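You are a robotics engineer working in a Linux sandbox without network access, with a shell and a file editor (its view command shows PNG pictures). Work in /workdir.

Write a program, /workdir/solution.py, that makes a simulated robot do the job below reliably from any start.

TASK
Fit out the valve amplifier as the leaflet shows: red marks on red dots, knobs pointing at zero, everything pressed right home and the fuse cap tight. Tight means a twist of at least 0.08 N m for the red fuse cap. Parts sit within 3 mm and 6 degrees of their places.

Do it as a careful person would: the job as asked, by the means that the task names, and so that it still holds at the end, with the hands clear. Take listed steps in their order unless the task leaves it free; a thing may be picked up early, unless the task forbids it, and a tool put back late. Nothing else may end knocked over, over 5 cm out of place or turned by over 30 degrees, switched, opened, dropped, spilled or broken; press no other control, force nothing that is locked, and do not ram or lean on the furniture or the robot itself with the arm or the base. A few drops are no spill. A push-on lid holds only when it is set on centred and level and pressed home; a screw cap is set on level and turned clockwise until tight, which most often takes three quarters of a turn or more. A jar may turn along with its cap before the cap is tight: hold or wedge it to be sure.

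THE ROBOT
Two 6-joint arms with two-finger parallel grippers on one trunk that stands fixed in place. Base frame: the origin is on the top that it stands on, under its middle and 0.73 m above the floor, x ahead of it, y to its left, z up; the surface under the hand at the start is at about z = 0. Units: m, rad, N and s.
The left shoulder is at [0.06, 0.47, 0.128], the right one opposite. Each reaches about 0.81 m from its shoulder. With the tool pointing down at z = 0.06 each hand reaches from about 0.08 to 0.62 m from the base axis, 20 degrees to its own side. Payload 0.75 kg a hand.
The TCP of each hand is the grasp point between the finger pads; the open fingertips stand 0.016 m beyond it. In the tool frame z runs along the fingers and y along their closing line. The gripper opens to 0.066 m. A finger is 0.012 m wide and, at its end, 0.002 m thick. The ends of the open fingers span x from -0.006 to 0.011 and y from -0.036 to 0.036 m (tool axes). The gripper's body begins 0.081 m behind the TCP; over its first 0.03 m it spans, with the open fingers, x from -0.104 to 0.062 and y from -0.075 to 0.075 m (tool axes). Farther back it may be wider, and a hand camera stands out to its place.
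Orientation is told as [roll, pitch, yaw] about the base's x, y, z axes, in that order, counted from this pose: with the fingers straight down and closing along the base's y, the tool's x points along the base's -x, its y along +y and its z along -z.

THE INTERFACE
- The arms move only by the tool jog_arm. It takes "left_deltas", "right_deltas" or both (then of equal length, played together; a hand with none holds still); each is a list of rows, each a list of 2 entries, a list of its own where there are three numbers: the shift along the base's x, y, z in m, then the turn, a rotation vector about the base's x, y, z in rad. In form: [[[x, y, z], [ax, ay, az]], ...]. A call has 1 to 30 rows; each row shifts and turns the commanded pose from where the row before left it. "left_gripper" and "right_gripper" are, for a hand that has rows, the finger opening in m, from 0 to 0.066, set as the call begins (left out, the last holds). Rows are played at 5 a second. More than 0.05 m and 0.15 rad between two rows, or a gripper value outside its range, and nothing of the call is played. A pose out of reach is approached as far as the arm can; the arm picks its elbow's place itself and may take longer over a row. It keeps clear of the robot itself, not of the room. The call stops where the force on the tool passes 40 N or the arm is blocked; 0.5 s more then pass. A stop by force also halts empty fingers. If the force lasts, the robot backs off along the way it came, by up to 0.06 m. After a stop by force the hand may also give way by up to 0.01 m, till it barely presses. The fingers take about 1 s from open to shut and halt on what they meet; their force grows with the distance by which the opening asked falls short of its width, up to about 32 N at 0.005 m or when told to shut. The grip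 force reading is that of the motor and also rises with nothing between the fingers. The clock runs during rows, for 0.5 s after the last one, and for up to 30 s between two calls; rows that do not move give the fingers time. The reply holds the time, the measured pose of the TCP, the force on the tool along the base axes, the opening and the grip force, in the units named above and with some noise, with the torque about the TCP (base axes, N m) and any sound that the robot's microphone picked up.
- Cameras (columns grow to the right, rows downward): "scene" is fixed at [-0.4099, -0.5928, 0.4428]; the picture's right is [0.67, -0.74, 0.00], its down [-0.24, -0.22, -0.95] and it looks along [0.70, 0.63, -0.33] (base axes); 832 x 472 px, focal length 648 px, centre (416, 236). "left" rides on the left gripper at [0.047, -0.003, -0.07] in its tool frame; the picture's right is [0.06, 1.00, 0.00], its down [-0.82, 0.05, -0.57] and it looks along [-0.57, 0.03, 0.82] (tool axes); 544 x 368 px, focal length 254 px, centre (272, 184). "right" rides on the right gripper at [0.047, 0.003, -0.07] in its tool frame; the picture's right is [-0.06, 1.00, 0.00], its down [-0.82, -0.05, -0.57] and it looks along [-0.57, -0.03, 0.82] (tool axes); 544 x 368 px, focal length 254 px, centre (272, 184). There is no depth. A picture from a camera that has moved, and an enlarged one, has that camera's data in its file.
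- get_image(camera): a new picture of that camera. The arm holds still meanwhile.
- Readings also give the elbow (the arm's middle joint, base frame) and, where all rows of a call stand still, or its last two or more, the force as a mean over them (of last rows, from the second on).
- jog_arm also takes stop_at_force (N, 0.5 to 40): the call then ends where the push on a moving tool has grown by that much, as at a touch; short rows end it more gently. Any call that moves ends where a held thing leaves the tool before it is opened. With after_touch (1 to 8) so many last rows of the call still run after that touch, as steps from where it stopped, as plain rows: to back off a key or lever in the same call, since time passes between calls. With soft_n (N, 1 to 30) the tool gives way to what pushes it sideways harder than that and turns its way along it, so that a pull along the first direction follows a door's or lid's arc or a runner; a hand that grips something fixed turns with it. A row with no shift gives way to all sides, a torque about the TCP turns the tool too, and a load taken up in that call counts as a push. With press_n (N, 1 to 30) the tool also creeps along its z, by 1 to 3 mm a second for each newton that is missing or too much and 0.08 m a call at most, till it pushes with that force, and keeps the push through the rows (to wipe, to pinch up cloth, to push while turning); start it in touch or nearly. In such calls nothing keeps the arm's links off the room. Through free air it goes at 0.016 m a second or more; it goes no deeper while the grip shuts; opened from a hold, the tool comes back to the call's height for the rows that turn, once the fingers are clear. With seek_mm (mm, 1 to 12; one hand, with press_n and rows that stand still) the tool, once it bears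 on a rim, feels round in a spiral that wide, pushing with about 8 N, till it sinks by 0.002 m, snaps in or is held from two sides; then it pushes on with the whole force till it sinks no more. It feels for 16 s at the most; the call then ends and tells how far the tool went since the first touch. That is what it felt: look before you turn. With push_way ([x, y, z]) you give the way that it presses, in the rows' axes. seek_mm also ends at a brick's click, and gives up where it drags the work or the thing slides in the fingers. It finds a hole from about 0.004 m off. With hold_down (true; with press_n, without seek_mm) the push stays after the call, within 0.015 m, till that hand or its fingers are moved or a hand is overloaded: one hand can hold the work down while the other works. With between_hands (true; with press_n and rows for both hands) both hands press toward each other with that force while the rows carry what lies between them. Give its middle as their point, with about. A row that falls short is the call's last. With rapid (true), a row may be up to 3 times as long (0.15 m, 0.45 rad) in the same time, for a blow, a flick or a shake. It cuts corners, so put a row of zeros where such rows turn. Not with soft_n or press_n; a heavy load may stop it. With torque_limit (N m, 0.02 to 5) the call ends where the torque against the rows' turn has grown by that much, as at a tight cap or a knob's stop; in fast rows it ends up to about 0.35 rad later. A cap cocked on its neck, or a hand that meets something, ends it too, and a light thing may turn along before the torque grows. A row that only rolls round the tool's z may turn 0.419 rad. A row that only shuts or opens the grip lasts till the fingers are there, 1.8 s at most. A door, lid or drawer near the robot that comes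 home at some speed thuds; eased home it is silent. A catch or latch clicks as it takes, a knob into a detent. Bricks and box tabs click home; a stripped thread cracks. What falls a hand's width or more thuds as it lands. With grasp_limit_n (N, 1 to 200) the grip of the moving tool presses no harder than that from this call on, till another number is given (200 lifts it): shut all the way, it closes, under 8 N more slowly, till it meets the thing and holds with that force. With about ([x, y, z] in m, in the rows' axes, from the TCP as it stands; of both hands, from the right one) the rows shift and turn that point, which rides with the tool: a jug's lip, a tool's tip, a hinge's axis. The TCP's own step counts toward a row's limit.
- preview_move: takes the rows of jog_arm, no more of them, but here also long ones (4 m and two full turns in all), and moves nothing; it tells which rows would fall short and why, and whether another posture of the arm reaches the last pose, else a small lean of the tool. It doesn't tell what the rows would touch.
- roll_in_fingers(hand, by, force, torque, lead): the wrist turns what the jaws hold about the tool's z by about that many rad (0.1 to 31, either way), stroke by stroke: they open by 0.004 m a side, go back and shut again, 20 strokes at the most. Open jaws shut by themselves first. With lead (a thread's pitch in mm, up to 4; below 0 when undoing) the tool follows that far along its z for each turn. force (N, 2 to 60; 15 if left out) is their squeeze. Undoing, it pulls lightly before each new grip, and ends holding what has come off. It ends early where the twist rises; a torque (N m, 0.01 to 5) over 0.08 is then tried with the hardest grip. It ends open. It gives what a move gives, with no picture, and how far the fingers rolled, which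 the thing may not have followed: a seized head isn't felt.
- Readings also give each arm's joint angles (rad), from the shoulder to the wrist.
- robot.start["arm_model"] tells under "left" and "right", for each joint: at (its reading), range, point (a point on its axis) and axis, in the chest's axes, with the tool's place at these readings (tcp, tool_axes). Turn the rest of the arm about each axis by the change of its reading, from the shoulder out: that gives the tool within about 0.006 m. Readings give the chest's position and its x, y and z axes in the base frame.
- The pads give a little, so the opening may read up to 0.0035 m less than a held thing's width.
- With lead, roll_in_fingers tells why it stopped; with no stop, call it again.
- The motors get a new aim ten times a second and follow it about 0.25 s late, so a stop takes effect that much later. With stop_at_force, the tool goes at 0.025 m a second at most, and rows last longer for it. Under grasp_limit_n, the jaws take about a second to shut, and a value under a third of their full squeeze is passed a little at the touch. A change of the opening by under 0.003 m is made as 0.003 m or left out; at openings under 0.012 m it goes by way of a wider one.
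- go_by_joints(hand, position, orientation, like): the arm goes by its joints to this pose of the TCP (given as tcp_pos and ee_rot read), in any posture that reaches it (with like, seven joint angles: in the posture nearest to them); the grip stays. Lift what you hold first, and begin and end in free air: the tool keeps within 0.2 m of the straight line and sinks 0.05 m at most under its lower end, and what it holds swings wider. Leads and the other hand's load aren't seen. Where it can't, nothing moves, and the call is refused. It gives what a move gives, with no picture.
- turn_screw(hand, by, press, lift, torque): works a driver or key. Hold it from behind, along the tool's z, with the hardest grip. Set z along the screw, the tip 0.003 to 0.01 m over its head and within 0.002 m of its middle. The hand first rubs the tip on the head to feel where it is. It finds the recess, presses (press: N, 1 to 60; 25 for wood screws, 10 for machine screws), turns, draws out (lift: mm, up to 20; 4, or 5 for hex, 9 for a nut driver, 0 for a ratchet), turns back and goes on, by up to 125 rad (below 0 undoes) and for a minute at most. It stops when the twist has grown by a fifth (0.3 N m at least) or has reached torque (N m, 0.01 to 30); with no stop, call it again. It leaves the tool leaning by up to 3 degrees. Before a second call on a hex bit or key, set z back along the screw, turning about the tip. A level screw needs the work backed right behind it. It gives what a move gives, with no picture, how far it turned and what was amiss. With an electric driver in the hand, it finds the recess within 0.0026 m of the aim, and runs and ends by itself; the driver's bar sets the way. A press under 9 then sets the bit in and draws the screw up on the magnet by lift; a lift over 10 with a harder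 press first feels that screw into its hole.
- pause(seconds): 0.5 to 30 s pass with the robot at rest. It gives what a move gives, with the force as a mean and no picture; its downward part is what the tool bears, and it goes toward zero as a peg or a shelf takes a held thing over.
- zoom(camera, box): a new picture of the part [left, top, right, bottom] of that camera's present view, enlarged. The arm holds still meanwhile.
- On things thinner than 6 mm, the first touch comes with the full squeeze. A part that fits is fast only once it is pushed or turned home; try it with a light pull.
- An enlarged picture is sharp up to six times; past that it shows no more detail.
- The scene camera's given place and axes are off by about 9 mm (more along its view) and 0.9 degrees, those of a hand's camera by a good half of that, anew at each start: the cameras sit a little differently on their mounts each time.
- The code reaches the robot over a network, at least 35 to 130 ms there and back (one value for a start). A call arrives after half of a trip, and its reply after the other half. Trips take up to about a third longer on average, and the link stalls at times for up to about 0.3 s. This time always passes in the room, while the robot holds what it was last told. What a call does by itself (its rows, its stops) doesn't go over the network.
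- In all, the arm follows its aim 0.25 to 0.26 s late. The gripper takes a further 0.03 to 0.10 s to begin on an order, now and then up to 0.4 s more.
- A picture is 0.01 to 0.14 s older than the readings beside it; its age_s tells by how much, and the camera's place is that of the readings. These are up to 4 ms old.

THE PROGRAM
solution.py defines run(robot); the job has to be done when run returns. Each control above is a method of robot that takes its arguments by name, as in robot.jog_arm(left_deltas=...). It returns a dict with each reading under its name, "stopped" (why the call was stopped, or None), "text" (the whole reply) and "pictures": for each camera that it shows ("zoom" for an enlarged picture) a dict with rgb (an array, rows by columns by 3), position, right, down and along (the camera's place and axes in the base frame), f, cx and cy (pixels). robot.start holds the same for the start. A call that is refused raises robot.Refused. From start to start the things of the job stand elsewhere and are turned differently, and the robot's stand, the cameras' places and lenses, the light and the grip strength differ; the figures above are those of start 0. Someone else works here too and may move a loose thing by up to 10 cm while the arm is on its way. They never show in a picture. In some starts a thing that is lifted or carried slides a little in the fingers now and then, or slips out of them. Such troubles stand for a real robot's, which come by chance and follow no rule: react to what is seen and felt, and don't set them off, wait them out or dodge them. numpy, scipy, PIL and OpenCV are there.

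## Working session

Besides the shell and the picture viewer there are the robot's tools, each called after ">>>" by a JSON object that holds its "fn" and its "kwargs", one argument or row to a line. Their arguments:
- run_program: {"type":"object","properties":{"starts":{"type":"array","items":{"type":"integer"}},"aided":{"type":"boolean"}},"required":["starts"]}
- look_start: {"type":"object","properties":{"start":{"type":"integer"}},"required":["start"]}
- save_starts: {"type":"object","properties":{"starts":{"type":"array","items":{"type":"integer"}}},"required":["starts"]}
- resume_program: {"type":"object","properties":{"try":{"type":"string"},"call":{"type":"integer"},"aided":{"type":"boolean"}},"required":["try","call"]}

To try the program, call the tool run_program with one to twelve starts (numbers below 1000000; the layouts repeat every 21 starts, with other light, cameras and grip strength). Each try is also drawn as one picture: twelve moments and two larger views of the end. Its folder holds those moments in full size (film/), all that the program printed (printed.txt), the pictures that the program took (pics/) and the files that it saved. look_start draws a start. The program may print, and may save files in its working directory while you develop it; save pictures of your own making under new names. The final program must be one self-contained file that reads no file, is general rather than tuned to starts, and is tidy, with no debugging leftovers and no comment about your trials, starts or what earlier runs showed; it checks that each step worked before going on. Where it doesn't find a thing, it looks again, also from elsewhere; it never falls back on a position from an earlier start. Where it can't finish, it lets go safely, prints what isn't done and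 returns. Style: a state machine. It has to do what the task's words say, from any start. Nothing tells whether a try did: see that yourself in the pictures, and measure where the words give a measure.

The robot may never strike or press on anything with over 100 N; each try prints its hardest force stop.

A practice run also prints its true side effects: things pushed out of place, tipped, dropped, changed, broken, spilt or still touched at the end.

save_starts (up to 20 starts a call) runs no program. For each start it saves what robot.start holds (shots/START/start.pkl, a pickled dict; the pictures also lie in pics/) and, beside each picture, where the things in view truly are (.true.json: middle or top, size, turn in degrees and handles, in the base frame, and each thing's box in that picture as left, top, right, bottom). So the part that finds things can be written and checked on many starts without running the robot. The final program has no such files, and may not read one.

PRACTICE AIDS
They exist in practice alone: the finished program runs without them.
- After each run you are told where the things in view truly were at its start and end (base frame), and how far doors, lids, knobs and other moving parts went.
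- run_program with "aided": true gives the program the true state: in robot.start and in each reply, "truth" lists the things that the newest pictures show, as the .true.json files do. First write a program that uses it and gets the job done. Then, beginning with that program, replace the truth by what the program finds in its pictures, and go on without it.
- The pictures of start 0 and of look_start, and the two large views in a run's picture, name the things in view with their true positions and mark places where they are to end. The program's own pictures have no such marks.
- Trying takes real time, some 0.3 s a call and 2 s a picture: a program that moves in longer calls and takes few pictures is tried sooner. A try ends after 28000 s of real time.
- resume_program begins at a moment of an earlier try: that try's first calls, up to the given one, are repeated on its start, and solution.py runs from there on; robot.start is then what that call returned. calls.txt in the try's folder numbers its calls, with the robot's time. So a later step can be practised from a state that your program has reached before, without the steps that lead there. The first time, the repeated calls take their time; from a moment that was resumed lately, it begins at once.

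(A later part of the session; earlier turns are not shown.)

```bash
cd /workdir && cat src/84_inserting.py src/86_screwing.py
```

```text
# ------------------------------------------------------------------------------------------------
# Fitting a part to the chassis. One hand holds it, and both cameras see it with the chassis.
# ------------------------------------------------------------------------------------------------

HOVER = 4 * MM
RIM_FORCE, LIGHT_PULL = 12.0, 10.0
# A part is past the rim when no more than this share of its way is left.
PAST_RIM = 0.75
# Where to aim each time that a part has stopped on the rim: a valve is turned, the rest step aside.
TWISTS = turn("z", DEG * np.array([0, 0, 4, -4, 8, -8]))
SIDESTEPS = shift(1.4 * MM * np.array([[0, 0, 0], [0, 0, 0], [1, 0, 0], [-1, 0, 0], [0, 1, 0], [0, -1, 0]]))


class Insertion:
    """The chassis has one pose that suits the holding arm, with what is left of its errors, and one as it is watched."""

    def __init__(self, cell, arm, home):
        self.cell, self.arm, self.home = cell, arm, home
        self.watcher, self.thing, self.kind = cell.other(arm), arm.held, arm.held.kind
        self.chassis = self.watched = cell.chassis
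        self.nudges = TWISTS if self.kind in PLUG_INS else SIDESTEPS
        self.snaps = cell.link.snaps
        self.tries = self.looks = self.seatings = self.presses = 0
        self.easy_twists = []

    @property
    def snapped(self):
        return self.cell.link.snaps > self.snaps

    @property
    def down(self):
        return -self.chassis[:3, 2]

    @property
    def floor(self):
        """The height below which the part is hidden in the chassis."""
        return place(self.chassis @ self.home)[2] + (self.kind.depth if self.kind is FUSE else -MM)

    @property
    def feet(self):
        """The part's lowest points in the tool's frame."""
        return moved(inverse(self.arm.grip.pose), self.kind.tips)

    @property
    def reckoned(self):
        """The held part's pose in the frame of its home, by the arm's readings."""
        return inverse(self.chassis @ self.home) @ self.arm.carried().pose

    @property
    def height(self):
        return self.reckoned[2, 3]

    @property
    def at_its_place(self):
        """Whether the part is still held, and so low over its place that it may have caught there."""
        return (self.arm.held is self.thing and self.height < self.kind.depth + HOVER
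                and length(place(self.reckoned)[:2]) < 0.015)

    def tool_at(self, height):
        return self.chassis @ shift(UP * height) @ self.home @ self.nudges[self.tries] @ self.arm.grip.pose

    def miss(self, pose):
        """How far aside the tips are, for a pose in the frame of the home."""
        return length((moved(pose, self.kind.tips) - self.kind.tips)[:, :2]).max()

    # Looking

    def watch(self, unlike=None):
        """Brings the other camera to where it sees the part's place, clear of the holding hand's way.

        It looks from another side than the holding hand's camera does, or than the given view.
        """
        cell, arm = self.cell, self.arm
        tools = np.array([self.tool_at(self.kind.depth), self.tool_at(0), self.tool_at(0) @ shift(-UP * STAND_OFF)])
        stops = [arm_solids(arm, joints) for joints in (*arm.reach(tools), arm.joints)]
        home = self.chassis @ self.home
        points = moved(home, self.kind.balls[:, :3] * [1, 1, 0] + UP * (self.kind.depth + HOVER))
        points = np.unique(points.round(3), axis=0)
        joints, far, tilt, azimuth = vantages(self.watcher, place(home, UP * 0.02), [0.2, 0.25, 0.31, 0.38, 0.45],
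                                              DEG * np.array([35, 45, 55, 65]), circle(24), circle(8))
        part = cell.sees(self.watcher, joints, points, self.thing, stops[0]).mean(1)
        marks = cell.sees(self.watcher, joints, moved(self.chassis, SPOT_PLACES[::2] + UP * 2 * MM), more=stops[0]).mean(1)
        front = np.cos(azimuth - heading(home) - np.pi / 2) * (self.kind in PLUG_INS)
        sight = unit(place(home) - (place(unlike.pose) if unlike else place(tools[0], CAMERA_ON_TOOL)))
        alike = np.maximum(pointing(azimuth, tilt, 0)[:, :3, 2] @ sight - 0.65, 0) * (3 if unlike else 1)
        costs = 3 * far + 1.5 * np.abs(tilt - 55 * DEG) + 5 * alike - 3 * part - 1.5 * marks - 0.3 * front
        cell.go_to_best(self.watcher, joints, costs + 0.05 * travel(self.watcher.joints, joints), sum(stops, []))

    def registered_view(self, arm, expected):
        """A view of the part and its place, and the chassis as that camera sees it, or None."""
        near = SPOT_PLACES[np.argsort(length(SPOT_PLACES - place(self.home)))[:26]]
        points = np.vstack([moved(self.chassis, [*near, place(self.home)]), moved(self.thing.pose, self.kind.balls[:, :3])])
        view = arm.look(points, 0.008)
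        if arm is self.watcher:
            fingers = finger_corners(self.arm.tool, self.arm.opening)
            ranges = [length(corners[:4].mean(0) - place(view.pose)) for corners in fingers]
            view.blot([corners for corners, far in zip(fingers, ranges) if far < min(ranges) + 0.7 * self.arm.opening])
        bare = view.without([body for thing in {self.thing, *self.cell.fitted} for body in thing.bodies])
        chassis, seen = track_chassis(bare, expected, CALIBRATED, (5 * MM, 3 * MM, 2 * MM, MM))
        trace("marks", count=len(seen), arm=arm)
        marked = len(seen) >= 7
        if self.kind in (FUSE, CAP):
            holder = (chassis if marked else expected) @ shift([*FUSE_HOLDER, PLATE])
            fit = find_holder(bare, holder, 3 * MM if marked else 8 * MM)
            trace("holder", view=bare, fit=fit, thing=Thing(Kind("holder", HOLDER_SHAPE, [], [], ()), holder))
            if fit.score >= (FAIR_FIT if marked else PLAIN_FIT):
                return view, fit.pose @ shift([*-FUSE_HOLDER, -PLATE])
        return view, chassis if marked else None

    def side_views(self):
        """The watching camera's view, if it shows the chassis, placed to suit the holding arm."""
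        view, chassis = self.registered_view(self.watcher, self.watched)
        if chassis is None:
            return []
        self.watched = chassis
        return [view.taken_from(self.chassis @ inverse(chassis) @ view.pose)]

    def look(self):
        """Finds the chassis anew. Returns the holding hand's view, whether that shows it, and the side views."""
        own, chassis = self.registered_view(self.arm, self.chassis)
        linked = chassis is not None
        if linked:
            self.chassis = chassis
        sides = self.side_views()
        if not linked and not sides:
            raise Setback("the chassis is not where it was")
        self.cell.set_chassis(self.chassis if linked else self.watched)
        return own, linked, sides

    def second_side_views(self, first):
        """A view from yet another side, if one can be had."""
        views = []
        with suppress(NoWay):
            self.watch(unlike=first)
            views = self.side_views()
            self.watch()
        return views

    def link_by_part(self, sides, pose, starts):
        """Shifts the chassis, and the side views with it, till they show the part's tips where the pose has them.

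        One view alone does not tell how far away they are.
        """
        tips = pose @ shift(self.kind.tips.mean(0))
        doubt = [3 * MM, 3 * MM, 3 * MM, 0.01, 0.01, 0.15 if self.kind.shape.marks else 0.01]
        fit = best_fit(fit_outlines(sides, self.kind.shape.pieces, pose, tips, doubt, WIDE_REACHES, self.floor, pose @ start)
                       for start in starts)
        trace("beside", views=sides, thing=Thing(self.kind, pose), fit=fit)
        change = (place(tips) - place(fit.pose, self.kind.tips.mean(0))) * (fit.score >= 0.8 * GOOD_FIT)
        if len(sides) == 1:
            sight = unit(place(tips) - place(sides[0].pose))
            change -= sight * (sight @ change)
        self.chassis = shift(change) @ self.chassis
        return [view.taken_from(shift(change) @ view.pose) for view in sides]

    def measure(self, widely=False, roughly=False):
        """Finds the held part and the chassis anew; returns the part's pose in the frame of its home."""
        if self.arm.has_lost_hold():
            raise Setback(f"the {self.kind.name} slipped out of the fingers")
        self.arm.carried()
        own, linked, sides = self.look()
        starts = likely_errors(self.kind)[:None if widely else 1]
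        fit_to = partial(fit_held, thing=self.thing, grip=self.arm.grip, reaches=WIDE_REACHES[not widely:],
                         floor=self.floor, starts=starts)
        if not linked:
            if widely and not roughly:
                sides += self.second_side_views(sides[0])
            sides = self.link_by_part(sides, fit_to([own]).pose, starts)
        fit = fit_to([own, *sides])
        trace("measure", views=[own, *sides], thing=self.thing, fit=fit, error=inverse(self.chassis @ self.home) @ fit.pose, arm=self.arm, chassis=self.chassis, linked=linked)
        if fit.score < 0.8 * GOOD_FIT:
            raise Setback(f"the {self.kind.name} does not show where the fingers should hold it")
        self.arm.grip.pose = inverse(fit.pose) @ self.arm.tool
        return self.reckoned

    def inspect(self):
        """The pose of the released part in the frame of its home, or None if it does not show there."""
        own, linked, sides = self.look()
        home, views = self.chassis @ self.home, [own] * linked + sides
        aside = 1.5 * MM if len(views) > 1 else 0.4 * MM
        doubt = [aside, aside, 5 * MM, 0.02, 0.02, 0.1 if self.kind.shape.marks else 0.005]
        fit = best_fit(fit_outlines(views, self.kind.shape.pieces, home, home, doubt, (3 * MM, 1.5 * MM, MM), self.floor,
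                                    shift(UP * height) @ home) for height in np.arange(0, self.kind.depth, 4 * MM))
        trace("inspect", views=views, thing=self.thing, fit=fit, error=inverse(home) @ fit.pose, chassis=self.chassis, linked=linked)
        return inverse(home) @ fit.pose if fit.score >= 0.8 * GOOD_FIT else None

    # Moving

    def arrive(self):
        """Brings the part high over its place, then down to where it is seen well."""
        cell, arm = self.cell, self.arm
        cell.park(self.watcher)
        low = self.kind.depth + self.kind.headroom
        hovers = np.array([self.tool_at(height) for height in np.linspace(low, max(low, 0.11), 9)])
        joints = arm.solve(hovers, 0.02)
        steady = np.cumprod(np.abs(np.diff(joints, axis=0)).max(1) < 0.25).sum()
        cell.go(arm, arm.reach(hovers[steady]))
        check_hold(arm)
        self.watch()
        _, linked, _ = self.look()
        if not linked:
            self.chassis = self.watched
        arm.line(self.tool_at(low), 0.2)
        self.measure(widely=True, roughly=True)
        arm.line(self.tool_at(low - 5 * MM), 0.15)

    def align(self):
        """Brings the part's tips just over its place."""
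        height = self.kind.depth + HOVER
        for attempt in range(4):
            self.arm.line(self.tool_at(height), 0.12)
            self.arm.settle(self.tool_at(height), self.down, self.feet)
            error = inverse(self.nudges[self.tries]) @ self.measure(widely=attempt == 0)
            if self.miss(error) < MM and lean(error) < 1.5 * DEG and abs(heading(error)) < 1.5 * DEG:
                return
        if self.miss(error) > 2.2 * MM or lean(error) > 4 * DEG:
            raise Setback(f"the {self.kind.name} does not come to rest over its place")

    def push(self):
        """Pushes the part down, gently as long as it may be on the rim; returns whether it is past the rim."""
        def past_rim(left):
            return left + self.kind.stop < PAST_RIM * self.kind.depth

        return past_rim(self.arm.push(self.down, self.height - self.kind.stop, self.feet.mean(0),
                                      lambda left: min(self.kind.push, np.inf if past_rim(left) else RIM_FORCE)))

    def press(self):
        """Pushes the part in, feeling for the way if it stops on the rim; returns whether it went in."""
        if not self.push() and not self.snapped and self.kind is not FUSE:
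            sunk = self.arm.seek(self.down, 3)
            if sunk > (1 - PAST_RIM) * self.kind.depth and not self.snapped:
                self.push()
        deep = self.kind.depth + 2 * MM if self.kind is CAP else PAST_RIM * self.kind.depth
        if self.snapped or self.height > deep:
            return self.snapped
        if self.kind in (FUSE, CAP):
            # The fingers hide what the holder does not, so the look can only tell that the chassis has stayed.
            self.look()
        else:
            self.measure(widely=True)
        return self.height < deep and self.miss(self.reckoned) < 3.5 * MM and lean(self.reckoned) < 10 * DEG

    def draw_out(self):
        """Draws the part up with a light pull; returns False if it holds fast."""
        way_out = max(self.kind.depth - self.height, 0) + HOVER
        if self.arm.push(-self.down, way_out, self.feet.mean(0), lambda _: LIGHT_PULL) > HOVER / 2:
            return False
        self.arm.back_off(-self.down, 2 * HOVER)
        return True

    def try_anew(self):
        self.tries = (self.tries + 1) % len(self.nudges)
        if self.tries == 0:
            raise Setback(f"the {self.kind.name} does not go into its place")
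        check_hold(self.arm)
        self.measure(widely=True)

    def press_home(self, height):
        """Presses with the fingertips on the top of the released part, which stands that high."""
        cell, home, presses = self.cell, self.chassis @ self.home, presses_for(self.kind)
        costs = np.array([hold_costs(cell, arm, self.thing, home[None], presses, 0.02, 35 * DEG)[0] + (arm is self.watcher)
                          + 0.3 * travel(arm.joints, np.nan_to_num(arm.solve(home @ [press.pose for press in presses])))
                          for arm in cell.arms])
        if not np.isfinite(costs.min()):
            raise Setback(f"no hand can press on the {self.kind.name}")
        which, index = np.unravel_index(cell.varied(costs).argmin(), costs.shape)
        arm, press = cell.arms[which], presses[index]
        cell.park(cell.other(arm))
        cell.go(arm, arm.reach(shift(UP * (height + 0.02)) @ home @ press.pose), press.gap)
        above = shift(UP * (height + HOVER)) @ home @ press.pose
        arm.line(above, 0.12)
        arm.settle(above, self.down, FINGERTIP)
        arm.push(self.down, height + HOVER + 5 * MM, FINGERTIP.mean(0), lambda _: MOST_FORCE)
        arm.back_off(UP)
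        arm.set_gap(WIDE_OPEN)
        self.presses += 1
# ------------------------------------------------------------------------------------------------
# Screwing the fuse cap tight: strokes of the wrist round it
# ------------------------------------------------------------------------------------------------

TIGHT_TWIST = 0.08
MOST_TURN = 8 * np.pi
CAP_GAP, CAP_ON_RIM = 0.032, 4.3 * MM
TWIST_ROW, TWIST_ROWS, SINK_PER_ROW = 0.12, 3, 0.1 * MM


def longest_stroke(cell, arm, cap):
    """The joints for a long clockwise stroke round the cap, with the fingers leaning as little as can be."""
    hold, best = CAP.holds[0], []
    for tilt in DEG * np.array([0, 6, -6, 12, -12, 18, -18, 25, -25]):
        tools = (cap.pose @ shift(UP * (hold.height + 2) * MM) @ pointing(np.arange(4 * np.pi, 0, -TWIST_ROW), tilt, 0)
                 @ shift(-UP * hold.back * MM))
        joints = arm.solve(tools, 0.025)
        free = arm_clearance(arm, np.nan_to_num(joints), cell.furniture(cap), CAP_GAP) > MM
        joined = free[1:] & free[:-1] & (np.abs(np.diff(joints, axis=0)).max(1) < 2 * TWIST_ROW)
        best = max([best, *np.split(joints, np.flatnonzero(~joined) + 1)], key=len)
        if len(best) * TWIST_ROW > 1.8:
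            break
    return best


def come_to_cap(cell, cap, height):
    """Puts the fingers round the cap, which stands that high over its home; returns the arm and its stroke."""
    arm = max(cell.arms, key=lambda arm: len(longest_stroke(cell, arm, cap)))
    cell.park(cell.other(arm))
    for looked in (False, True):
        path = longest_stroke(cell, arm, cap)
        if len(path) <= 2 * TWIST_ROWS:
            raise Setback("no hand can get at the fuse cap")
        if not looked:
            cell.go(arm, arm.reach(shift(UP * 0.04) @ tool_pose(arm.side, path[0])), CAP_GAP + 0.012)
            cap.pose = shift(-UP * height) @ last_look(arm, Thing(CAP, shift(UP * height) @ cap.pose))
    arm.line(tool_pose(arm.side, path[0]), 0.15)
    return arm, path


def grip_cap(arm, tool):
    arm.settle(tool, -UP)
    arm.set_gap(0.0)
    if abs(arm.opening - CAP.holds[0].width * MM) > 4 * MM:
        raise Setback("the fuse cap is not between the fingers")


def seat_cap(cell, cap, height):
    """Takes the cap that has stopped on the holder's rim, and feels with it for the way down."""
    arm, path = come_to_cap(cell, cap, height)
    grip_cap(arm, shift(UP * (height - 3 * MM)) @ tool_pose(arm.side, path[0]))
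    arm.seek(-UP, 5)
    arm.set_gap(CAP_GAP)
    arm.back_off(UP)


def read_twist(arm):
    """The twist against a clockwise turn, the wrist's friction included; the mean of some readings."""
    twists = [-arm.reading("moment") @ arm.tool[:3, 2]]
    for _ in range(2):
        arm.link.call("pause", seconds=0.5)
        twists.append(-arm.reading("moment") @ arm.tool[:3, 2])
    return np.mean(twists)


def stroke(arm, path, easy):
    """Turns the gripped cap along the joint path; returns the rows played, and whether it came tight.

    easy collects the twists of the free turning. The stroke also ends where the hand is pushed aside.
    """
    leads, planned = arm.leads_for(path), place(tool_pose(arm.side, path))
    planned += place(arm.tool) - planned[0]
    aims = shift(-np.outer(np.arange(len(path)), UP * SINK_PER_ROW)) @ arm.aim_for(path, leads)
    for played in range(TWIST_ROWS, len(path), TWIST_ROWS):
        reply = arm.jog(arm.rows_through(aims[played - TWIST_ROWS:played + 1]))
        twist, miss = read_twist(arm), place(arm.tool) - planned[played]
        tight = len(easy) > 1 and twist > np.median(easy) + TIGHT_TWIST
        trace("twist", roll=played * TWIST_ROW, twist=twist, aside=length(miss[:2]) / MM, sunk=-miss[2] / MM, resists=tight)
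        if tight or reply["stopped"] or length(miss[:2]) > 4 * MM:
            break
        easy.append(twist)
    arm.lead = leads[played]
    arm.jog([[(UP * max(played * SINK_PER_ROW + miss[2], 0)).tolist(), STILL_ROW[1]]])
    return played, tight


def screw_tight(cell, cap, height, easy):
    """Screws on the cap that stands on its holder, till it is tight at once under a new grip as well."""
    arm, path = come_to_cap(cell, cap, height)
    was_tight, total = False, 0
    while total * TWIST_ROW < MOST_TURN:
        grip_cap(arm, tool_pose(arm.side, path[0]))
        played, tight = stroke(arm, path, easy)
        arm.set_gap(CAP_GAP)
        if was_tight and tight and played <= 2 * TWIST_ROWS:
            return arm.back_off(UP)
        arm.follow(path[played::-1])
        was_tight, total = tight, total + played
    raise Setback("the fuse cap does not come tight")
```

```bash
cd /workdir && cat src/90_job.py; cat exp/h2.py; cat dev_full.py; cat build.py
```

```text
# ------------------------------------------------------------------------------------------------
# The job as a state machine. Each state does one thing, checks it, and names the next state.
# ------------------------------------------------------------------------------------------------

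SETBACKS_PER_STEP = 14
SEATED = 1.5 * MM
# A picture that makes no sense can also fail in the arithmetic.
FAULTS = Setback, ValueError, IndexError, TypeError, ArithmeticError, cv2.error


class State(Enum):
    CALIBRATE = auto()
    FIND_CHASSIS = auto()
    SURVEY = auto()
    CHOOSE = auto()
    LOCATE = auto()
    TAKE = auto()
    CARRY = auto()
    SET_DOWN = auto()
    ALIGN = auto()
    PRESS = auto()
    RELEASE = auto()
    SEAT = auto()
    SCREW = auto()
    CHECK = auto()
    PRESS_HOME = auto()
    RECOVER = auto()
    FINISH = auto()
    END = auto()


class Job:
    """Setbacks and set-downs are counted for each step, fumbles and lowerings since a part was last taken."""

    def __init__(self, robot):
        self.cell = Cell(robot)
        self.steps = list(STEPS)
        self.state = State.CALIBRATE
        self.calibrated = self.surveyed = False
        self.setbacks = self.set_downs = self.fumbles = self.lowerings = 0
        self.thing = self.plan = self.insertion = self.error = None

    def run(self):
        while self.state is not State.END:
            trace("state", job=self)
            try:
                self.state = getattr(self, self.state.name.lower())()
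            except FAULTS as setback:
                self.note(setback)
                self.state = State.CHOOSE if isinstance(setback, Slid) else State.RECOVER
                if self.setbacks > SETBACKS_PER_STEP:
                    self.state = State.FINISH

    def note(self, setback):
        print(f"{self.state.name}: {setback}")
        trace("setback", setback=setback, job=self)
        self.setbacks += 1
        self.fumbles += not isinstance(setback, Slid)
        self.cell.unrest = min(0.4 * self.setbacks, 1.6)
        self.surveyed &= not isinstance(setback, Missing)

    # Getting to know the cell

    def calibrate(self):
        self.cell.calibrate()
        self.calibrated = True
        return State.SURVEY

    def find_chassis(self):
        cell = self.cell
        arm = cell.other(cell.holder) if cell.holder else cell.nearest(place(cell.chassis))
        cell.park(cell.other(arm))
        cell.find_chassis(arm, CALIBRATED)
        return State.CHOOSE

    def survey(self):
        self.cell.survey()
        kinds = [thing.kind for thing in self.cell.things]
        wanted = [step.kind for step in STEPS] + [VALVE_BLOCK, FUSE_BLOCK, LEAFLET]
        lacking = [kind for kind in wanted if kinds.count(kind) < wanted.count(kind)]
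        if lacking and self.setbacks < 2:
            raise Missing(lacking[0])
        self.surveyed, self.fumbles = True, 0
        return State.CHOOSE

    # Getting a part to its place

    def choose(self):
        cell = self.cell
        if not self.steps:
            return State.FINISH
        if self.insertion and self.thing.home is not None:
            self.insertion.chassis = self.insertion.watched = cell.chassis
            self.insertion.watch()
            return State.CHECK
        if self.fumbles >= 3 and not cell.holder and self.thing in cell.loose(self.steps[0].kind):
            raise cell.refute(self.thing)
        if not self.surveyed:
            return State.SURVEY
        if cell.holder:
            self.plan = Plan(cell, self.thing, self.steps[0])
            return State.CARRY if self.fumbles < 3 else State.SET_DOWN
        things = cell.loose(self.steps[0].kind)
        if not things:
            raise Missing(self.steps[0].kind)
        self.thing = things[cell.varied(np.array([0.2 * lean(thing.pose) for thing in things])).argmin()]
        return State.LOCATE

    def locate(self):
        cell, thing = self.cell, self.thing
        blocks = cell.loose(VALVE_BLOCK) if thing.kind in PLUG_INS and not upright(thing.pose) else []
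        for target in [*blocks, thing]:
            view = locate(cell, target)
        if thing.kind is not self.steps[0].kind:
            return State.CHOOSE
        if thing.kind.shape.marks:
            find_mark(cell, thing, view)
        if upright(thing.pose) and not thing.turn_known:
            raise Setback(f"the mark of the {thing.kind.name} does not show")
        return State.TAKE

    def take(self):
        self.plan = Plan(self.cell, self.thing, self.steps[0])
        arm, grip = self.plan.choose_grip()
        take(self.cell, arm, self.thing, grip)
        self.fumbles = self.lowerings = 0
        return State.CARRY

    def carry(self):
        home = self.plan.choose_home(self.cell.holder)
        if home is None:
            return State.SET_DOWN
        self.insertion = Insertion(self.cell, self.cell.holder, home)
        self.insertion.arrive()
        return State.ALIGN

    def set_down(self):
        arm = self.cell.holder
        self.lowerings += 1
        set_down(self.cell, arm, self.plan.choose_rest(arm, in_the_open=self.lowerings > 3))
        self.fumbles = 0
        self.set_downs += 1
        if self.set_downs > 4:
            raise Setback(f"the {self.thing.kind.name} has been set down again and again")
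        return State.CHOOSE

    # Fitting it

    def align(self):
        self.insertion.align()
        return State.PRESS

    def press(self):
        if self.insertion.press() or not self.insertion.draw_out():
            return State.RELEASE
        self.insertion.try_anew()
        return State.ALIGN

    def release(self):
        self.thing.home = self.insertion.home
        let_go(self.cell, self.insertion.arm)
        self.cell.set_chassis(self.cell.chassis)
        return State.CHECK

    def seat(self):
        self.insertion.seatings += 1
        seat_cap(self.cell, self.thing, self.error[2, 3])
        self.insertion.watch()
        return State.CHECK

    def screw(self):
        screw_tight(self.cell, self.thing, max(self.error[2, 3], 0), self.insertion.easy_twists)
        self.insertion.presses += 1
        self.insertion.watch()
        return State.CHECK

    def check(self):
        insertion, kind = self.insertion, self.thing.kind
        self.error = error = insertion.inspect()
        insertion.looks += 1
        if error is None and not insertion.snapped:
            if insertion.looks >= 3:
                self.insertion = None
                raise self.cell.refute(self.thing)
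            raise Setback(f"the {kind.name} does not show in its place")
        if kind is CAP and error[2, 3] > CAP_ON_RIM and insertion.seatings <= self.setbacks:
            return State.SEAT
        if kind is CAP and not insertion.presses:
            return State.SCREW
        seated = error is None or error[2, 3] < SEATED
        if insertion.presses < 2 and not (seated and (insertion.snapped or insertion.presses or kind is FUSE)):
            return State.SCREW if kind is CAP else State.PRESS_HOME
        if not seated and error[2, 3] > 2 * SEATED:
            print(f"Not done: the {kind.name} stands {error[2, 3] / MM:.0f} mm proud.")
        trace("done", job=self)
        self.steps.pop(0)
        self.thing = self.insertion = None
        self.setbacks = self.set_downs = self.fumbles = self.cell.unrest = 0
        return State.CHOOSE

    def press_home(self):
        self.insertion.press_home(max(self.error[2, 3], 0))
        self.insertion.watch()
        return State.CHECK

    # Setbacks, and the end

    def recover(self):
        """Frees both hands from what they touch, and forgets a part that has slipped out."""
        cell = self.cell
        for arm in cell.arms:
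            if arm.has_lost_hold():
                cell.things.remove(arm.held)
                arm.held, self.surveyed = None, False
        if self.insertion and self.insertion.at_its_place and not self.insertion.draw_out():
            return State.RELEASE
        for arm in cell.arms:
            if cell.room(arm) < 0.015:
                if not arm.held and arm.gap < MM:
                    arm.set_gap(arm.opening + 0.012)
                arm.back_off(UP if arm.held else -arm.tool[:3, 2])
        return State.FIND_CHASSIS if self.calibrated else State.CALIBRATE

    def finish(self):
        cell = self.cell
        for action in [self.free_hands, self.put_away, *(partial(cell.park, arm) for arm in cell.arms)]:
            for _ in range(3):
                try:
                    action()
                    break
                except FAULTS as setback:
                    self.note(setback)
        print("Not done: " + ", ".join(step.kind.name for step in self.steps) if self.steps else "All parts are fitted.")
        return State.END

    def free_hands(self):
        if self.recover() is State.RELEASE:
            self.release()

    def put_away(self):
        """Sets a part that is still held down wherever it can rest."""
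        arm = self.cell.holder
        if arm:
            set_down(self.cell, arm, self.plan.choose_rest(arm, in_the_open=True))


def run(robot):
    Job(robot).run()
import sys,os; sys.path[:0]=['/workdir','/workdir/exp']
os.environ.setdefault('OMP_NUM_THREADS','1'); os.environ.setdefault('OPENBLAS_NUM_THREADS','1')
import core
from core import *
from dev import *
import copyreg, traceback, resource, builtins
cv2.setNumThreads(1)
NAMES={'small valve':SMALL_VALVE,'large valve':LARGE_VALVE,'blue can capacitor':CAPACITOR,'red fuse cap':CAP,'large cream knob':LARGE_KNOB,'small cream knob':SMALL_KNOB,'valve guard':GUARD,'beech valve block':VALVE_BLOCK,'beech fuse block':FUSE_BLOCK,'ceramic fuse':FUSE,'leaflet':LEAFLET}
TRUE={k.name:n for n,k in NAMES.items()}
COL={'dark':(0,255,0),'bright':(0,200,255),'red':(255,255,0),'blue':(255,255,0),'wood':(0,80,255),'cream':(255,0,255),'any':(255,0,255)}
class T: n=0; robot=None; f=None; base=0; job=None; seen={}; marks=[]; handled=None
KINDS={k.name:k for k in NAMES.values()}
def kind_named(n): return KINDS[n]
copyreg.pickle(Kind,lambda k:(kind_named,(k.name,)))
def link_from(r,snaps): l=Link.__new__(Link); l.snaps=snaps; l.readings=r; return l
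copyreg.pickle(Link,lambda l:(link_from,(slim(l.readings),l.snaps)))
def ncall(): return len(T.robot.calls)+T.base
def now(): return '[%d|%.0f]'%(ncall(),T.robot.t)
def n6(pose): x=numbers(pose); return np.r_[x[:3]*1000,np.degrees(x[3:])].round(1)
def shot(v,tag,things=(),label='',chassis=None,floor=-1):
    im=np.ascontiguousarray((255*(v.rgb/255)**0.75*(0.75+0.25*v.free[...,None])).astype(np.uint8))
    def dot(p,c,r=0.7): cv2.circle(im,(int(p[0]*16),int(p[1]*16)),int(r*16),c,-1,cv2.LINE_AA,4)
    for pieces,pose in things:
        L=outline(v,pieces,pose,2*MM if len(things)==1 else 5*MM,floor=floor)
        for p,o in zip(L.pixels,L.owners): dot(p,COL[pieces[o].look])
    if chassis is not None:
        for p in v.project(moved(chassis,SPOT_PLACES)):
            if abs(p).max()<2000: dot(p,(255,128,0))
    T.n+=1; cv2.putText(im,'%d %s %s'%(T.n,tag,label),(3,14),0,0.5,(255,255,0),1,cv2.LINE_AA)
    os.makedirs('t',exist_ok=True); cv2.imwrite('t/%03d.jpg'%T.n,im[...,::-1],[1,88]); return T.n
def keep(**k):
    if T.f is None: T.f=open('records.pkl','wb')
    pickle.dump(dict(k,call=ncall(),truth=dict(T.robot.truth)),T.f); T.f.flush()
def true_rel(kind,home):
    """true pose of the part against its home: mm x y z, yaw, tilt"""
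    tr=T.robot.truth
    if TRUE[kind.name] not in tr or 'amplifier chassis' not in tr: return ''
    c=tr['amplifier chassis'][0]; C=on_table(*c['centre'][:2],np.radians(c['yaw'])); want=place(home,kind.shape.middle)
    t=min(tr[TRUE[kind.name]],key=lambda t:length(place(inverse(C),t['centre'])-want))
    return 'TRUE %s yaw %.0f tilt %.0f'%(((place(inverse(C),t['centre'])-want)*1000).round(0),np.degrees(wrapped(np.radians(t['yaw']-c['yaw']))),t['tilt'])
def hook(name,k,r):
    if name in('jog_arm',) and (r.get('stopped') or r.get('heard')): P(now(),'!!',r.get('stopped') or '',r.get('heard') or '')
    j=T.job; busy=TRUE[j.thing.kind.name] if j and j.thing else None
    if j and j.cell.holder: T.handled=busy
    if name not in('start','get_image','zoom'): return
    for n,ts in T.robot.fresh.items():
        if 'key' in n: continue
        old=T.seen.setdefault(n,[]); used=set()
        dist=lambda t,o: length(np.subtract(t['centre'],o['centre']))+0.0008*abs(np.degrees(wrapped(np.radians(t['yaw']-o['yaw']))))
        for t in sorted(ts,key=lambda t:min([dist(t,o) for o in old]+[9])):
            d=[dist(t,o)+9*(i in used) for i,o in enumerate(old)]
            if len(old)<(2 if n=='small valve' else 1) and (not d or min(d)>0.02): used.add(len(old)); old.append(t); continue
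            i=int(np.argmin(d)); used.add(i); mine=n==T.handled
            if d[i]>0.0035 and not mine: P(now(),'MOVED',n,old[i]['centre'],old[i]['yaw'],old[i]['tilt'],'->',t['centre'],t['yaw'],t['tilt'])
            if d[i]>0.0035 or mine: old[i]=t
        if n==T.handled and not j.cell.holder and not j.insertion and j.state is State.LOCATE: T.handled=None
def trace(tag,**k):
    if 'fit' in k:
        f,th=k['fit'],k['thing']; views=k.get('views') or [k['view']]
        pieces=th.kind.shape.pieces if len(f.support)==len(th.kind.shape.pieces) else th.kind.shape.body
        ns=[shot(v,tag,[(pieces,f.pose)],'%s %.2f'%(th.kind.name,f.score),chassis=k.get('chassis')) for v in views]
        arm=k.get('arm')
        keep(tag=tag,n=ns,views=[pack(v) for v in views],kind=th.kind.name,prior=th.pose,pose=f.pose,score=f.score,grip=arm and arm.grip and vars(arm.grip).copy(),chassis=k.get('chassis'))
        extra=''
        if 'error' in k:
            extra=' marks %s ERR %s %s'%(T.marks[-2:],n6(k['error']@shift(UP*th.kind.shape.corners[:,2].min()*(tag=='measure'))),true_rel(th.kind,T.job.insertion.home))
        if tag=='mark': i=len(th.kind.shape.body); extra=' mark %.2f %.0f'%(f.support[i],f.amount[i]*1000)
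        if tag=='swung': extra=' (stayed %.2f)'%k['stayed']
        if tag=='held': extra=' (slid %.2f kept %.2f)'%T.slid
        P(now(),tag,ns,th.kind.name,'%.2f'%f.score,'d',n6(inverse(th.pose)@f.pose),extra)
    elif tag=='seek':
        a=k['arm']
        if k['before']: T.tool=a.tool
        else: P(now(),'SEEK moved',((place(a.tool)-place(T.tool))*1000).round(1),np.degrees(rotation_vector(a.tool@inverse(T.tool))).round(1))
    elif tag=='slid': T.slid=(k['score'],k['kept'])
    elif tag=='marks': T.marks=T.marks[-1:]+[k['count']]
    elif tag=='push':
        a=k['arm']; P('   push F%.0f left %.1f'%(k['force'],k['left']*1000),(k['miss']*1000).round(1),a.reading('wrist_force'),k['reply']['stopped'] or '',k['reply'].get('heard') or '')
    elif tag=='grip':
        g=k['grip']; z=g.pose[:3,2]; P(now(),'grip',k['arm'].name,'cost %.2f h%.0f w%.0f tilt %.0f eye'%(k['cost'],place(g.pose,UP*g.back)[2]*1000,g.width*1000,np.degrees(np.arccos(-z[2]))),(place(g.pose@k['arm'].mount)*1000).round())
    elif tag=='closed':
        a=k['arm']; P(now(),'closed %.1f gap %.0f F %.1f miss'%(a.opening*1000,k['gap']*1000,a.reading('finger_force')),n6(inverse(k['target'])@a.tool))
    elif tag=='above rest':
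        a=k['arm']; P(now(),tag,n6(inverse(k['rest'])@a.carried().pose))
    elif tag=='state':
        j=k['job']; os.makedirs('cp',exist_ok=True); pickle.dump(j,open('cp/%d.pkl'%ncall(),'wb')); P(now(),'==',j.state.name,j.steps[0].kind.name if j.steps else '','cpu %.0f'%time.process_time())
    elif tag=='setback':
        e=k['setback']; tb=traceback.extract_tb(e.__traceback__)
        P(now(),'SETBACK',k['job'].state.name,type(e).__name__,e,'|',' '.join('%s:%d'%(f.name,f.lineno) for f in tb[1:]))
    elif tag=='done':
        j=k['job']; P(now(),'DONE',j.thing.kind.name,'legs',j.set_downs+1,'snapped',j.insertion.snapped,'presses',j.insertion.presses,'tries',j.insertion.tries,true_rel(j.thing.kind,j.thing.home))
    elif tag=='chassis':
        c=T.robot.truth.get('amplifier chassis'); P(now(),tag,k['arm'].name,k['count'],None if k['chassis'] is None else n6(k['chassis']),c and (c[0]['centre'],c[0]['yaw']))
    elif tag=='identify': P('   identify',[q.name for q in k['kinds']],np.sort(k['scores'],1)[:,::-1][:,:4].round(2).tolist())
    elif tag=='survey':
        c=k['cell']; ns=[shot(v,tag,[(t.kind.shape.body,t.pose) for t in c.things]) for v in k['views']]
        keep(tag=tag,n=ns,views=[pack(v) for v in k['views']],chassis=c.chassis,things=[(t.kind.name,t.pose,t.home) for t in c.things]); o=[]
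        for th in c.things:
            tr=[np.array(t['centre']) for t in T.seen.get(TRUE[th.kind.name],[])]
            if th.home is None: o.append('%s %s'%(th.kind.name,'%.0f'%(min(length(th.middle-x) for x in tr)*1000) if tr else (th.middle*1000).round()))
        P(now(),tag,ns[0],ns[-1],'; '.join(o),'clutter',len(c.clutter))
    else: P(now(),tag,' '.join('%s=%s'%(a,round(float(b),3) if isinstance(b,(float,np.floating)) else b) for a,b in k.items()))
core.trace=trace
core.print=lambda *a: P(now(),'PRINT',*a) if a[0].startswith(('Not','All')) else None
def finish(robot):
    robot.get_image(camera='scene')
    a=T.job.cell.arms
    for arm in a: arm.look()
    P(now(),'END cpu %.0f rss %.0f'%(time.process_time(),resource.getrusage(0).ru_maxrss/1024))
    for s in STEPS: P('   FINAL',s.kind.name,true_rel(s.kind,s.home))
@guarded
def full(robot):
    T.robot=robot; robot.hook=hook; hook('start',{},robot.start); T.job=Job(robot); T.job.run(); finish(robot)
def resumed(run,call,prepare=None):
    @guarded
    def go(robot):
        T.robot=robot; T.base=call; robot.hook=hook
        T.job=j=pickle.load(open('/workdir/runs/%s/cp/%d.pkl'%(run,call),'rb')); j.cell.link.robot=robot
        if prepare: prepare(j)
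        j.run(); finish(robot)
    return go
def custom(run,call,f):
    @guarded
    def go(robot):
        T.robot=robot; T.base=call; robot.hook=hook
        T.job=j=pickle.load(open('/workdir/runs/%s/cp/%d.pkl'%(run,call),'rb')); j.cell.link.robot=robot
        f(j)
    return go
def start_number(): return int(os.getcwd().split('start')[-1].split('_')[0])
def part(steps_for):
    @guarded
    def go(robot):
        T.robot=robot; robot.hook=hook; hook('start',{},robot.start); T.job=Job(robot); T.job.steps=steps_for(start_number()); T.job.run(); finish(robot)
    return go
import sys; sys.path[:0]=['/workdir','/workdir/exp']
import h2
def run(robot): h2.full(robot)
import glob,sys,ast,re
files=sorted(glob.glob('/workdir/src/*.py'))
src='\n\n'.join(open(f).read() for f in files)
open('/workdir/core.py','w').write(src)
print(len(src.splitlines()),'lines')
if len(sys.argv)>1:
    src='\n\n'.join(open(f).read() for f in files if '01_trace' not in f)
    drop=set()
    for n in ast.walk(ast.parse(src)):
        if isinstance(n,ast.Expr) and isinstance(n.value,ast.Call) and getattr(n.value.func,'id','')=='trace': drop|=set(range(n.lineno,n.end_lineno+1))
    out=''.join(l for i,l in enumerate(src.splitlines(True),1) if i not in drop)
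    ast.parse(out); assert 'trace' not in out
    open('/workdir/'+(sys.argv[1] if sys.argv[1].endswith('.py') else 'solution.py'),'w').write(out); print('stripped',len(out.splitlines()))
```

```bash
cd /workdir && cat exp/em.py && cat exp/off.py && cat exp/cs.py && cat exp/ed.py && ls -la /tmp/meas.pkl && df -h /tmp /workdir | head -5 && du -sh runs
```

```text
"""collects the measure records with truth -> /tmp/meas.pkl"""
from off import *
import glob,os
TRUE={'small valve':'small valve','large valve':'large valve','capacitor':'blue can capacitor','fuse cap':'red fuse cap','large knob':'large cream knob','small knob':'small cream knob','guard':'valve guard','fuse':'ceramic fuse'}
out=[]
for d in sorted(sum([glob.glob('/workdir/runs/%s*'%p) for p in sys.argv[1:]],[])):
    run=os.path.basename(d); last=None
    for r in records(run):
        if r['tag']=='beside': last=r
        if r['tag']=='measure':
            linked=not(last and last['call']==r['call'])
            C=r['chassis']; views=r['views']
            if not linked:
                ch=unpack(views[1]).pose@inverse(unpack(last['views'][0]).pose); C=inverse(ch)@C; views=[views[0]]+last['views']
            t=r['truth']; c=t['amplifier chassis'][0]; CT=on_table(*c['centre'][:2],np.radians(c['yaw']))
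            kind=next(k for k in [*PLUG_INS,FUSE,CAP,LARGE_KNOB,SMALL_KNOB,GUARD] if k.name==r['kind'])
            est=place(inverse(r['chassis'])@r['pose'],kind.shape.middle)
            if TRUE[kind.name] not in t: continue
            q=min(t[TRUE[kind.name]],key=lambda q:length(place(inverse(CT),q['centre'])-est))
            out.append(dict(run=run,n=r['n'],kind=kind.name,linked=linked,views=views,prior=r['prior'],grip=r['grip'],chassis=C,old=inverse(r['chassis'])@r['pose'],score=r['score'],
                true=place(inverse(CT),q['centre']),yaw=np.radians(q['yaw']-c['yaw']),tilt=q['tilt']))
pickle.dump(out,open('/tmp/meas.pkl','wb')); print(len(out))
import collections; print(collections.Counter((o['kind'],o['linked'],len(o['views'])) for o in out))
import sys; sys.path[:0]=['/workdir','/workdir/exp']
from core import *
import pickle, time, json, glob
from PIL import Image
np.set_printoptions(precision=2,suppress=True,linewidth=200)
class FakeRobot:
    def __init__(s,start): s.start=start
def arms_for(start):
    link=Link(FakeRobot(start)); return link,{n:Arm(link,n) for n in SIDES}
def save(name,im): Image.fromarray(np.clip(im,0,255).astype(np.uint8)).save('/workdir/v/'+name)
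def sheet(name,ims,cols,scale=1.0):
    ims=[cv2.resize(np.clip(i,0,255).astype(np.uint8),None,fx=scale,fy=scale,interpolation=cv2.INTER_AREA if scale<1 else cv2.INTER_CUBIC) for i in ims]
    h=max(i.shape[0] for i in ims); w=max(i.shape[1] for i in ims); rows=-(-len(ims)//cols)
    o=np.zeros((rows*h,cols*w,3),np.uint8)
    for k,i in enumerate(ims): o[k//cols*h:k//cols*h+i.shape[0],k%cols*w:k%cols*w+i.shape[1]]=i
    save(name,o)
def dots(im,px,col=(255,0,255),r=1):
    for p in np.reshape(px,(-1,2)):
        if np.abs(p).max()<5000: cv2.circle(im,(int(p[0]*16),int(p[1]*16)),int(r*16),col,-1 if r<=1.5 else 1,cv2.LINE_AA,4)
def text(im,t,y=14,col=(255,255,0)): cv2.putText(im,str(t),(3,y),cv2.FONT_HERSHEY_SIMPLEX,0.5,col,1,cv2.LINE_AA)
def u8(v): return np.ascontiguousarray(np.clip(v.rgb,0,255).astype(np.uint8))
class _A:
    def __init__(s,n): s.name=n; s.side=SIDES[n]
def unpack(d):
    v=View.__new__(View); v.__dict__.update(d); v.rgb=d['rgb'].astype(np.float32); v.arm=_A(d['name']); v.smoothed={}; v.inner=cv2.erode(v.free,np.ones((7,7),np.uint8),borderValue=0); return v
def load(path): return [unpack(d) for d in pickle.load(open(path,'rb'))]
def rect(v,T,xr,yr,ppm=6,gamma=0.7,gridstep=5):
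    """plane z=0 of pose T, mm ranges; x right, y up"""
    xs=np.arange(xr[0]*ppm,xr[1]*ppm)/ppm; ys=np.arange(yr[1]*ppm,yr[0]*ppm,-1)/ppm
    im=sample(v.rgb,v.project(moved(T,plane(xs*MM,ys*MM,0.0))),cv2.INTER_CUBIC)
    im=np.ascontiguousarray(np.clip(255*(np.clip(im,0,255)/255)**gamma*1.1,0,255).astype(np.uint8)); o=im.copy()
    for x in range(-300,300,gridstep):
        if xr[0]<x<xr[1]:
            c=int((x-xr[0])*ppm); cv2.line(o,(c,0),(c,im.shape[0]),(0,255,255) if x%(2*gridstep)==0 else (0,120,160),1)
            if x%(2*gridstep)==0: cv2.putText(im,str(x),(c+1,10),0,0.35,(255,255,0),1,cv2.LINE_AA); cv2.putText(o,str(x),(c+1,10),0,0.35,(255,255,0),1,cv2.LINE_AA)
        if yr[0]<x<yr[1]:
            c=int((yr[1]-x)*ppm); cv2.line(o,(0,c),(im.shape[1],c),(0,255,255) if x%(2*gridstep)==0 else (0,120,160),1)
            if x%(2*gridstep)==0: cv2.putText(im,str(x),(1,c-1),0,0.35,(255,255,0),1,cv2.LINE_AA); cv2.putText(o,str(x),(1,c-1),0,0.35,(255,255,0),1,cv2.LINE_AA)
    return cv2.addWeighted(im,0.7,o,0.3,0)

COL={'dark':(0,255,0),'bright':(0,200,255),'red':(255,255,0),'blue':(255,255,0),'wood':(0,80,255),'cream':(255,0,255),'any':(255,0,255)}
def overlay(v,pieces,pose,floor=-1,im=None,gamma=0.75):
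    if im is None: im=np.ascontiguousarray((255*(v.rgb/255)**gamma).astype(np.uint8))
    L=outline(v,pieces,pose,1.5*MM,floor=floor)
    for p,o in zip(L.pixels,L.owners): dots(im,p,COL[pieces[o].look],0.7)
    return im
def records(*runs):
    for r in runs:
        with open('/workdir/runs/%s/records.pkl'%r,'rb') as f:
            while True:
                try: d=pickle.load(f)
                except Exception: break
                d['run']=r; yield d
KIND={k.name:k for k in (SMALL_VALVE,LARGE_VALVE,CAPACITOR,FUSE,CAP,LARGE_KNOB,SMALL_KNOB,GUARD,VALVE_BLOCK,FUSE_BLOCK,LEAFLET)}
def n6(pose): x=numbers(pose); return np.r_[x[:3]*1000,np.degrees(x[3:])].round(1)
def crop(v,im,pts,pad=0.25,size=360):
    p=v.project(pts); lo,hi=p.min(0),p.max(0); c=(lo+hi)/2; h=(hi-lo).max()*(0.5+pad); s=size/(2*h)
    M=np.float32([[s,0,size/2-s*c[0]],[0,s,size/2-s*c[1]]]); return cv2.warpAffine(im,M,(size,size),flags=cv2.INTER_CUBIC),M
def closeup(v,shape,pose,floor=-1,size=360,label='',pieces=None,gamma=0.7):
    im,M=crop(v,(255*(v.rgb/255)**gamma).astype(np.uint8),moved(pose,shape.corners),0.12,size); pieces=pieces or shape.pieces
    L=outline(v,pieces,pose,2.0*MM,floor=floor)
    for p,o in zip(L.pixels@M[:,:2].T+M[:,2],L.owners): dots(im,p,COL[pieces[o].look],0.9)
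    text(im,label); return im
"""cs.py run:firstN-lastN ... : closeups of the fits in records"""
from off import *
ims=[]; size=int(sys.argv[1]); cols=int(sys.argv[2])
for a in sys.argv[3:]:
    run,ns=a.split(':'); want=set()
    for q in ns.split(','):
        lo,*hi=q.split('-'); want|=set(range(int(lo),int((hi or [lo])[0])+1))
    for r in records(run):
        if 'pose' not in r: continue
        kind=next(k for k in [*PLUG_INS,FUSE,CAP,LARGE_KNOB,SMALL_KNOB,GUARD,VALVE_BLOCK,FUSE_BLOCK,None] if k is None or k.name==r['kind'])
        for n,v in zip(r['n'],r['views']):
            if n in want and kind:
                v=unpack(v); v.rgb=v.rgb*(0.7+0.3*v.free[...,None]); ims.append(closeup(v,kind.shape,r['pose'],size=size,label='%d %s %.2f'%(n,r['tag'],r['score'])))
sheet('a.png',ims,cols)
def sub(f,a,b,cnt=1):
    f='/workdir/'+(f if '/' in f else 'src/'+f); s=open(f).read(); assert a in s,(f,a); open(f,'w').write(s.replace(a,b,cnt))
def between(f,a,b,new):
    f='/workdir/'+(f if '/' in f else 'src/'+f); s=open(f).read(); i=s.index(a); j=s.index(b,i) if b else len(s); open(f,'w').write(s[:i]+new+s[j:])
-rw-r--r-- 1 agent agent 785128545 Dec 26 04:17 /tmp/meas.pkl
Filesystem      Size  Used Avail Use% Mounted on
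/dev/vda        252G   16G   67G  19% /
/dev/vda        252G   16G   67G  19% /
13G	runs
```

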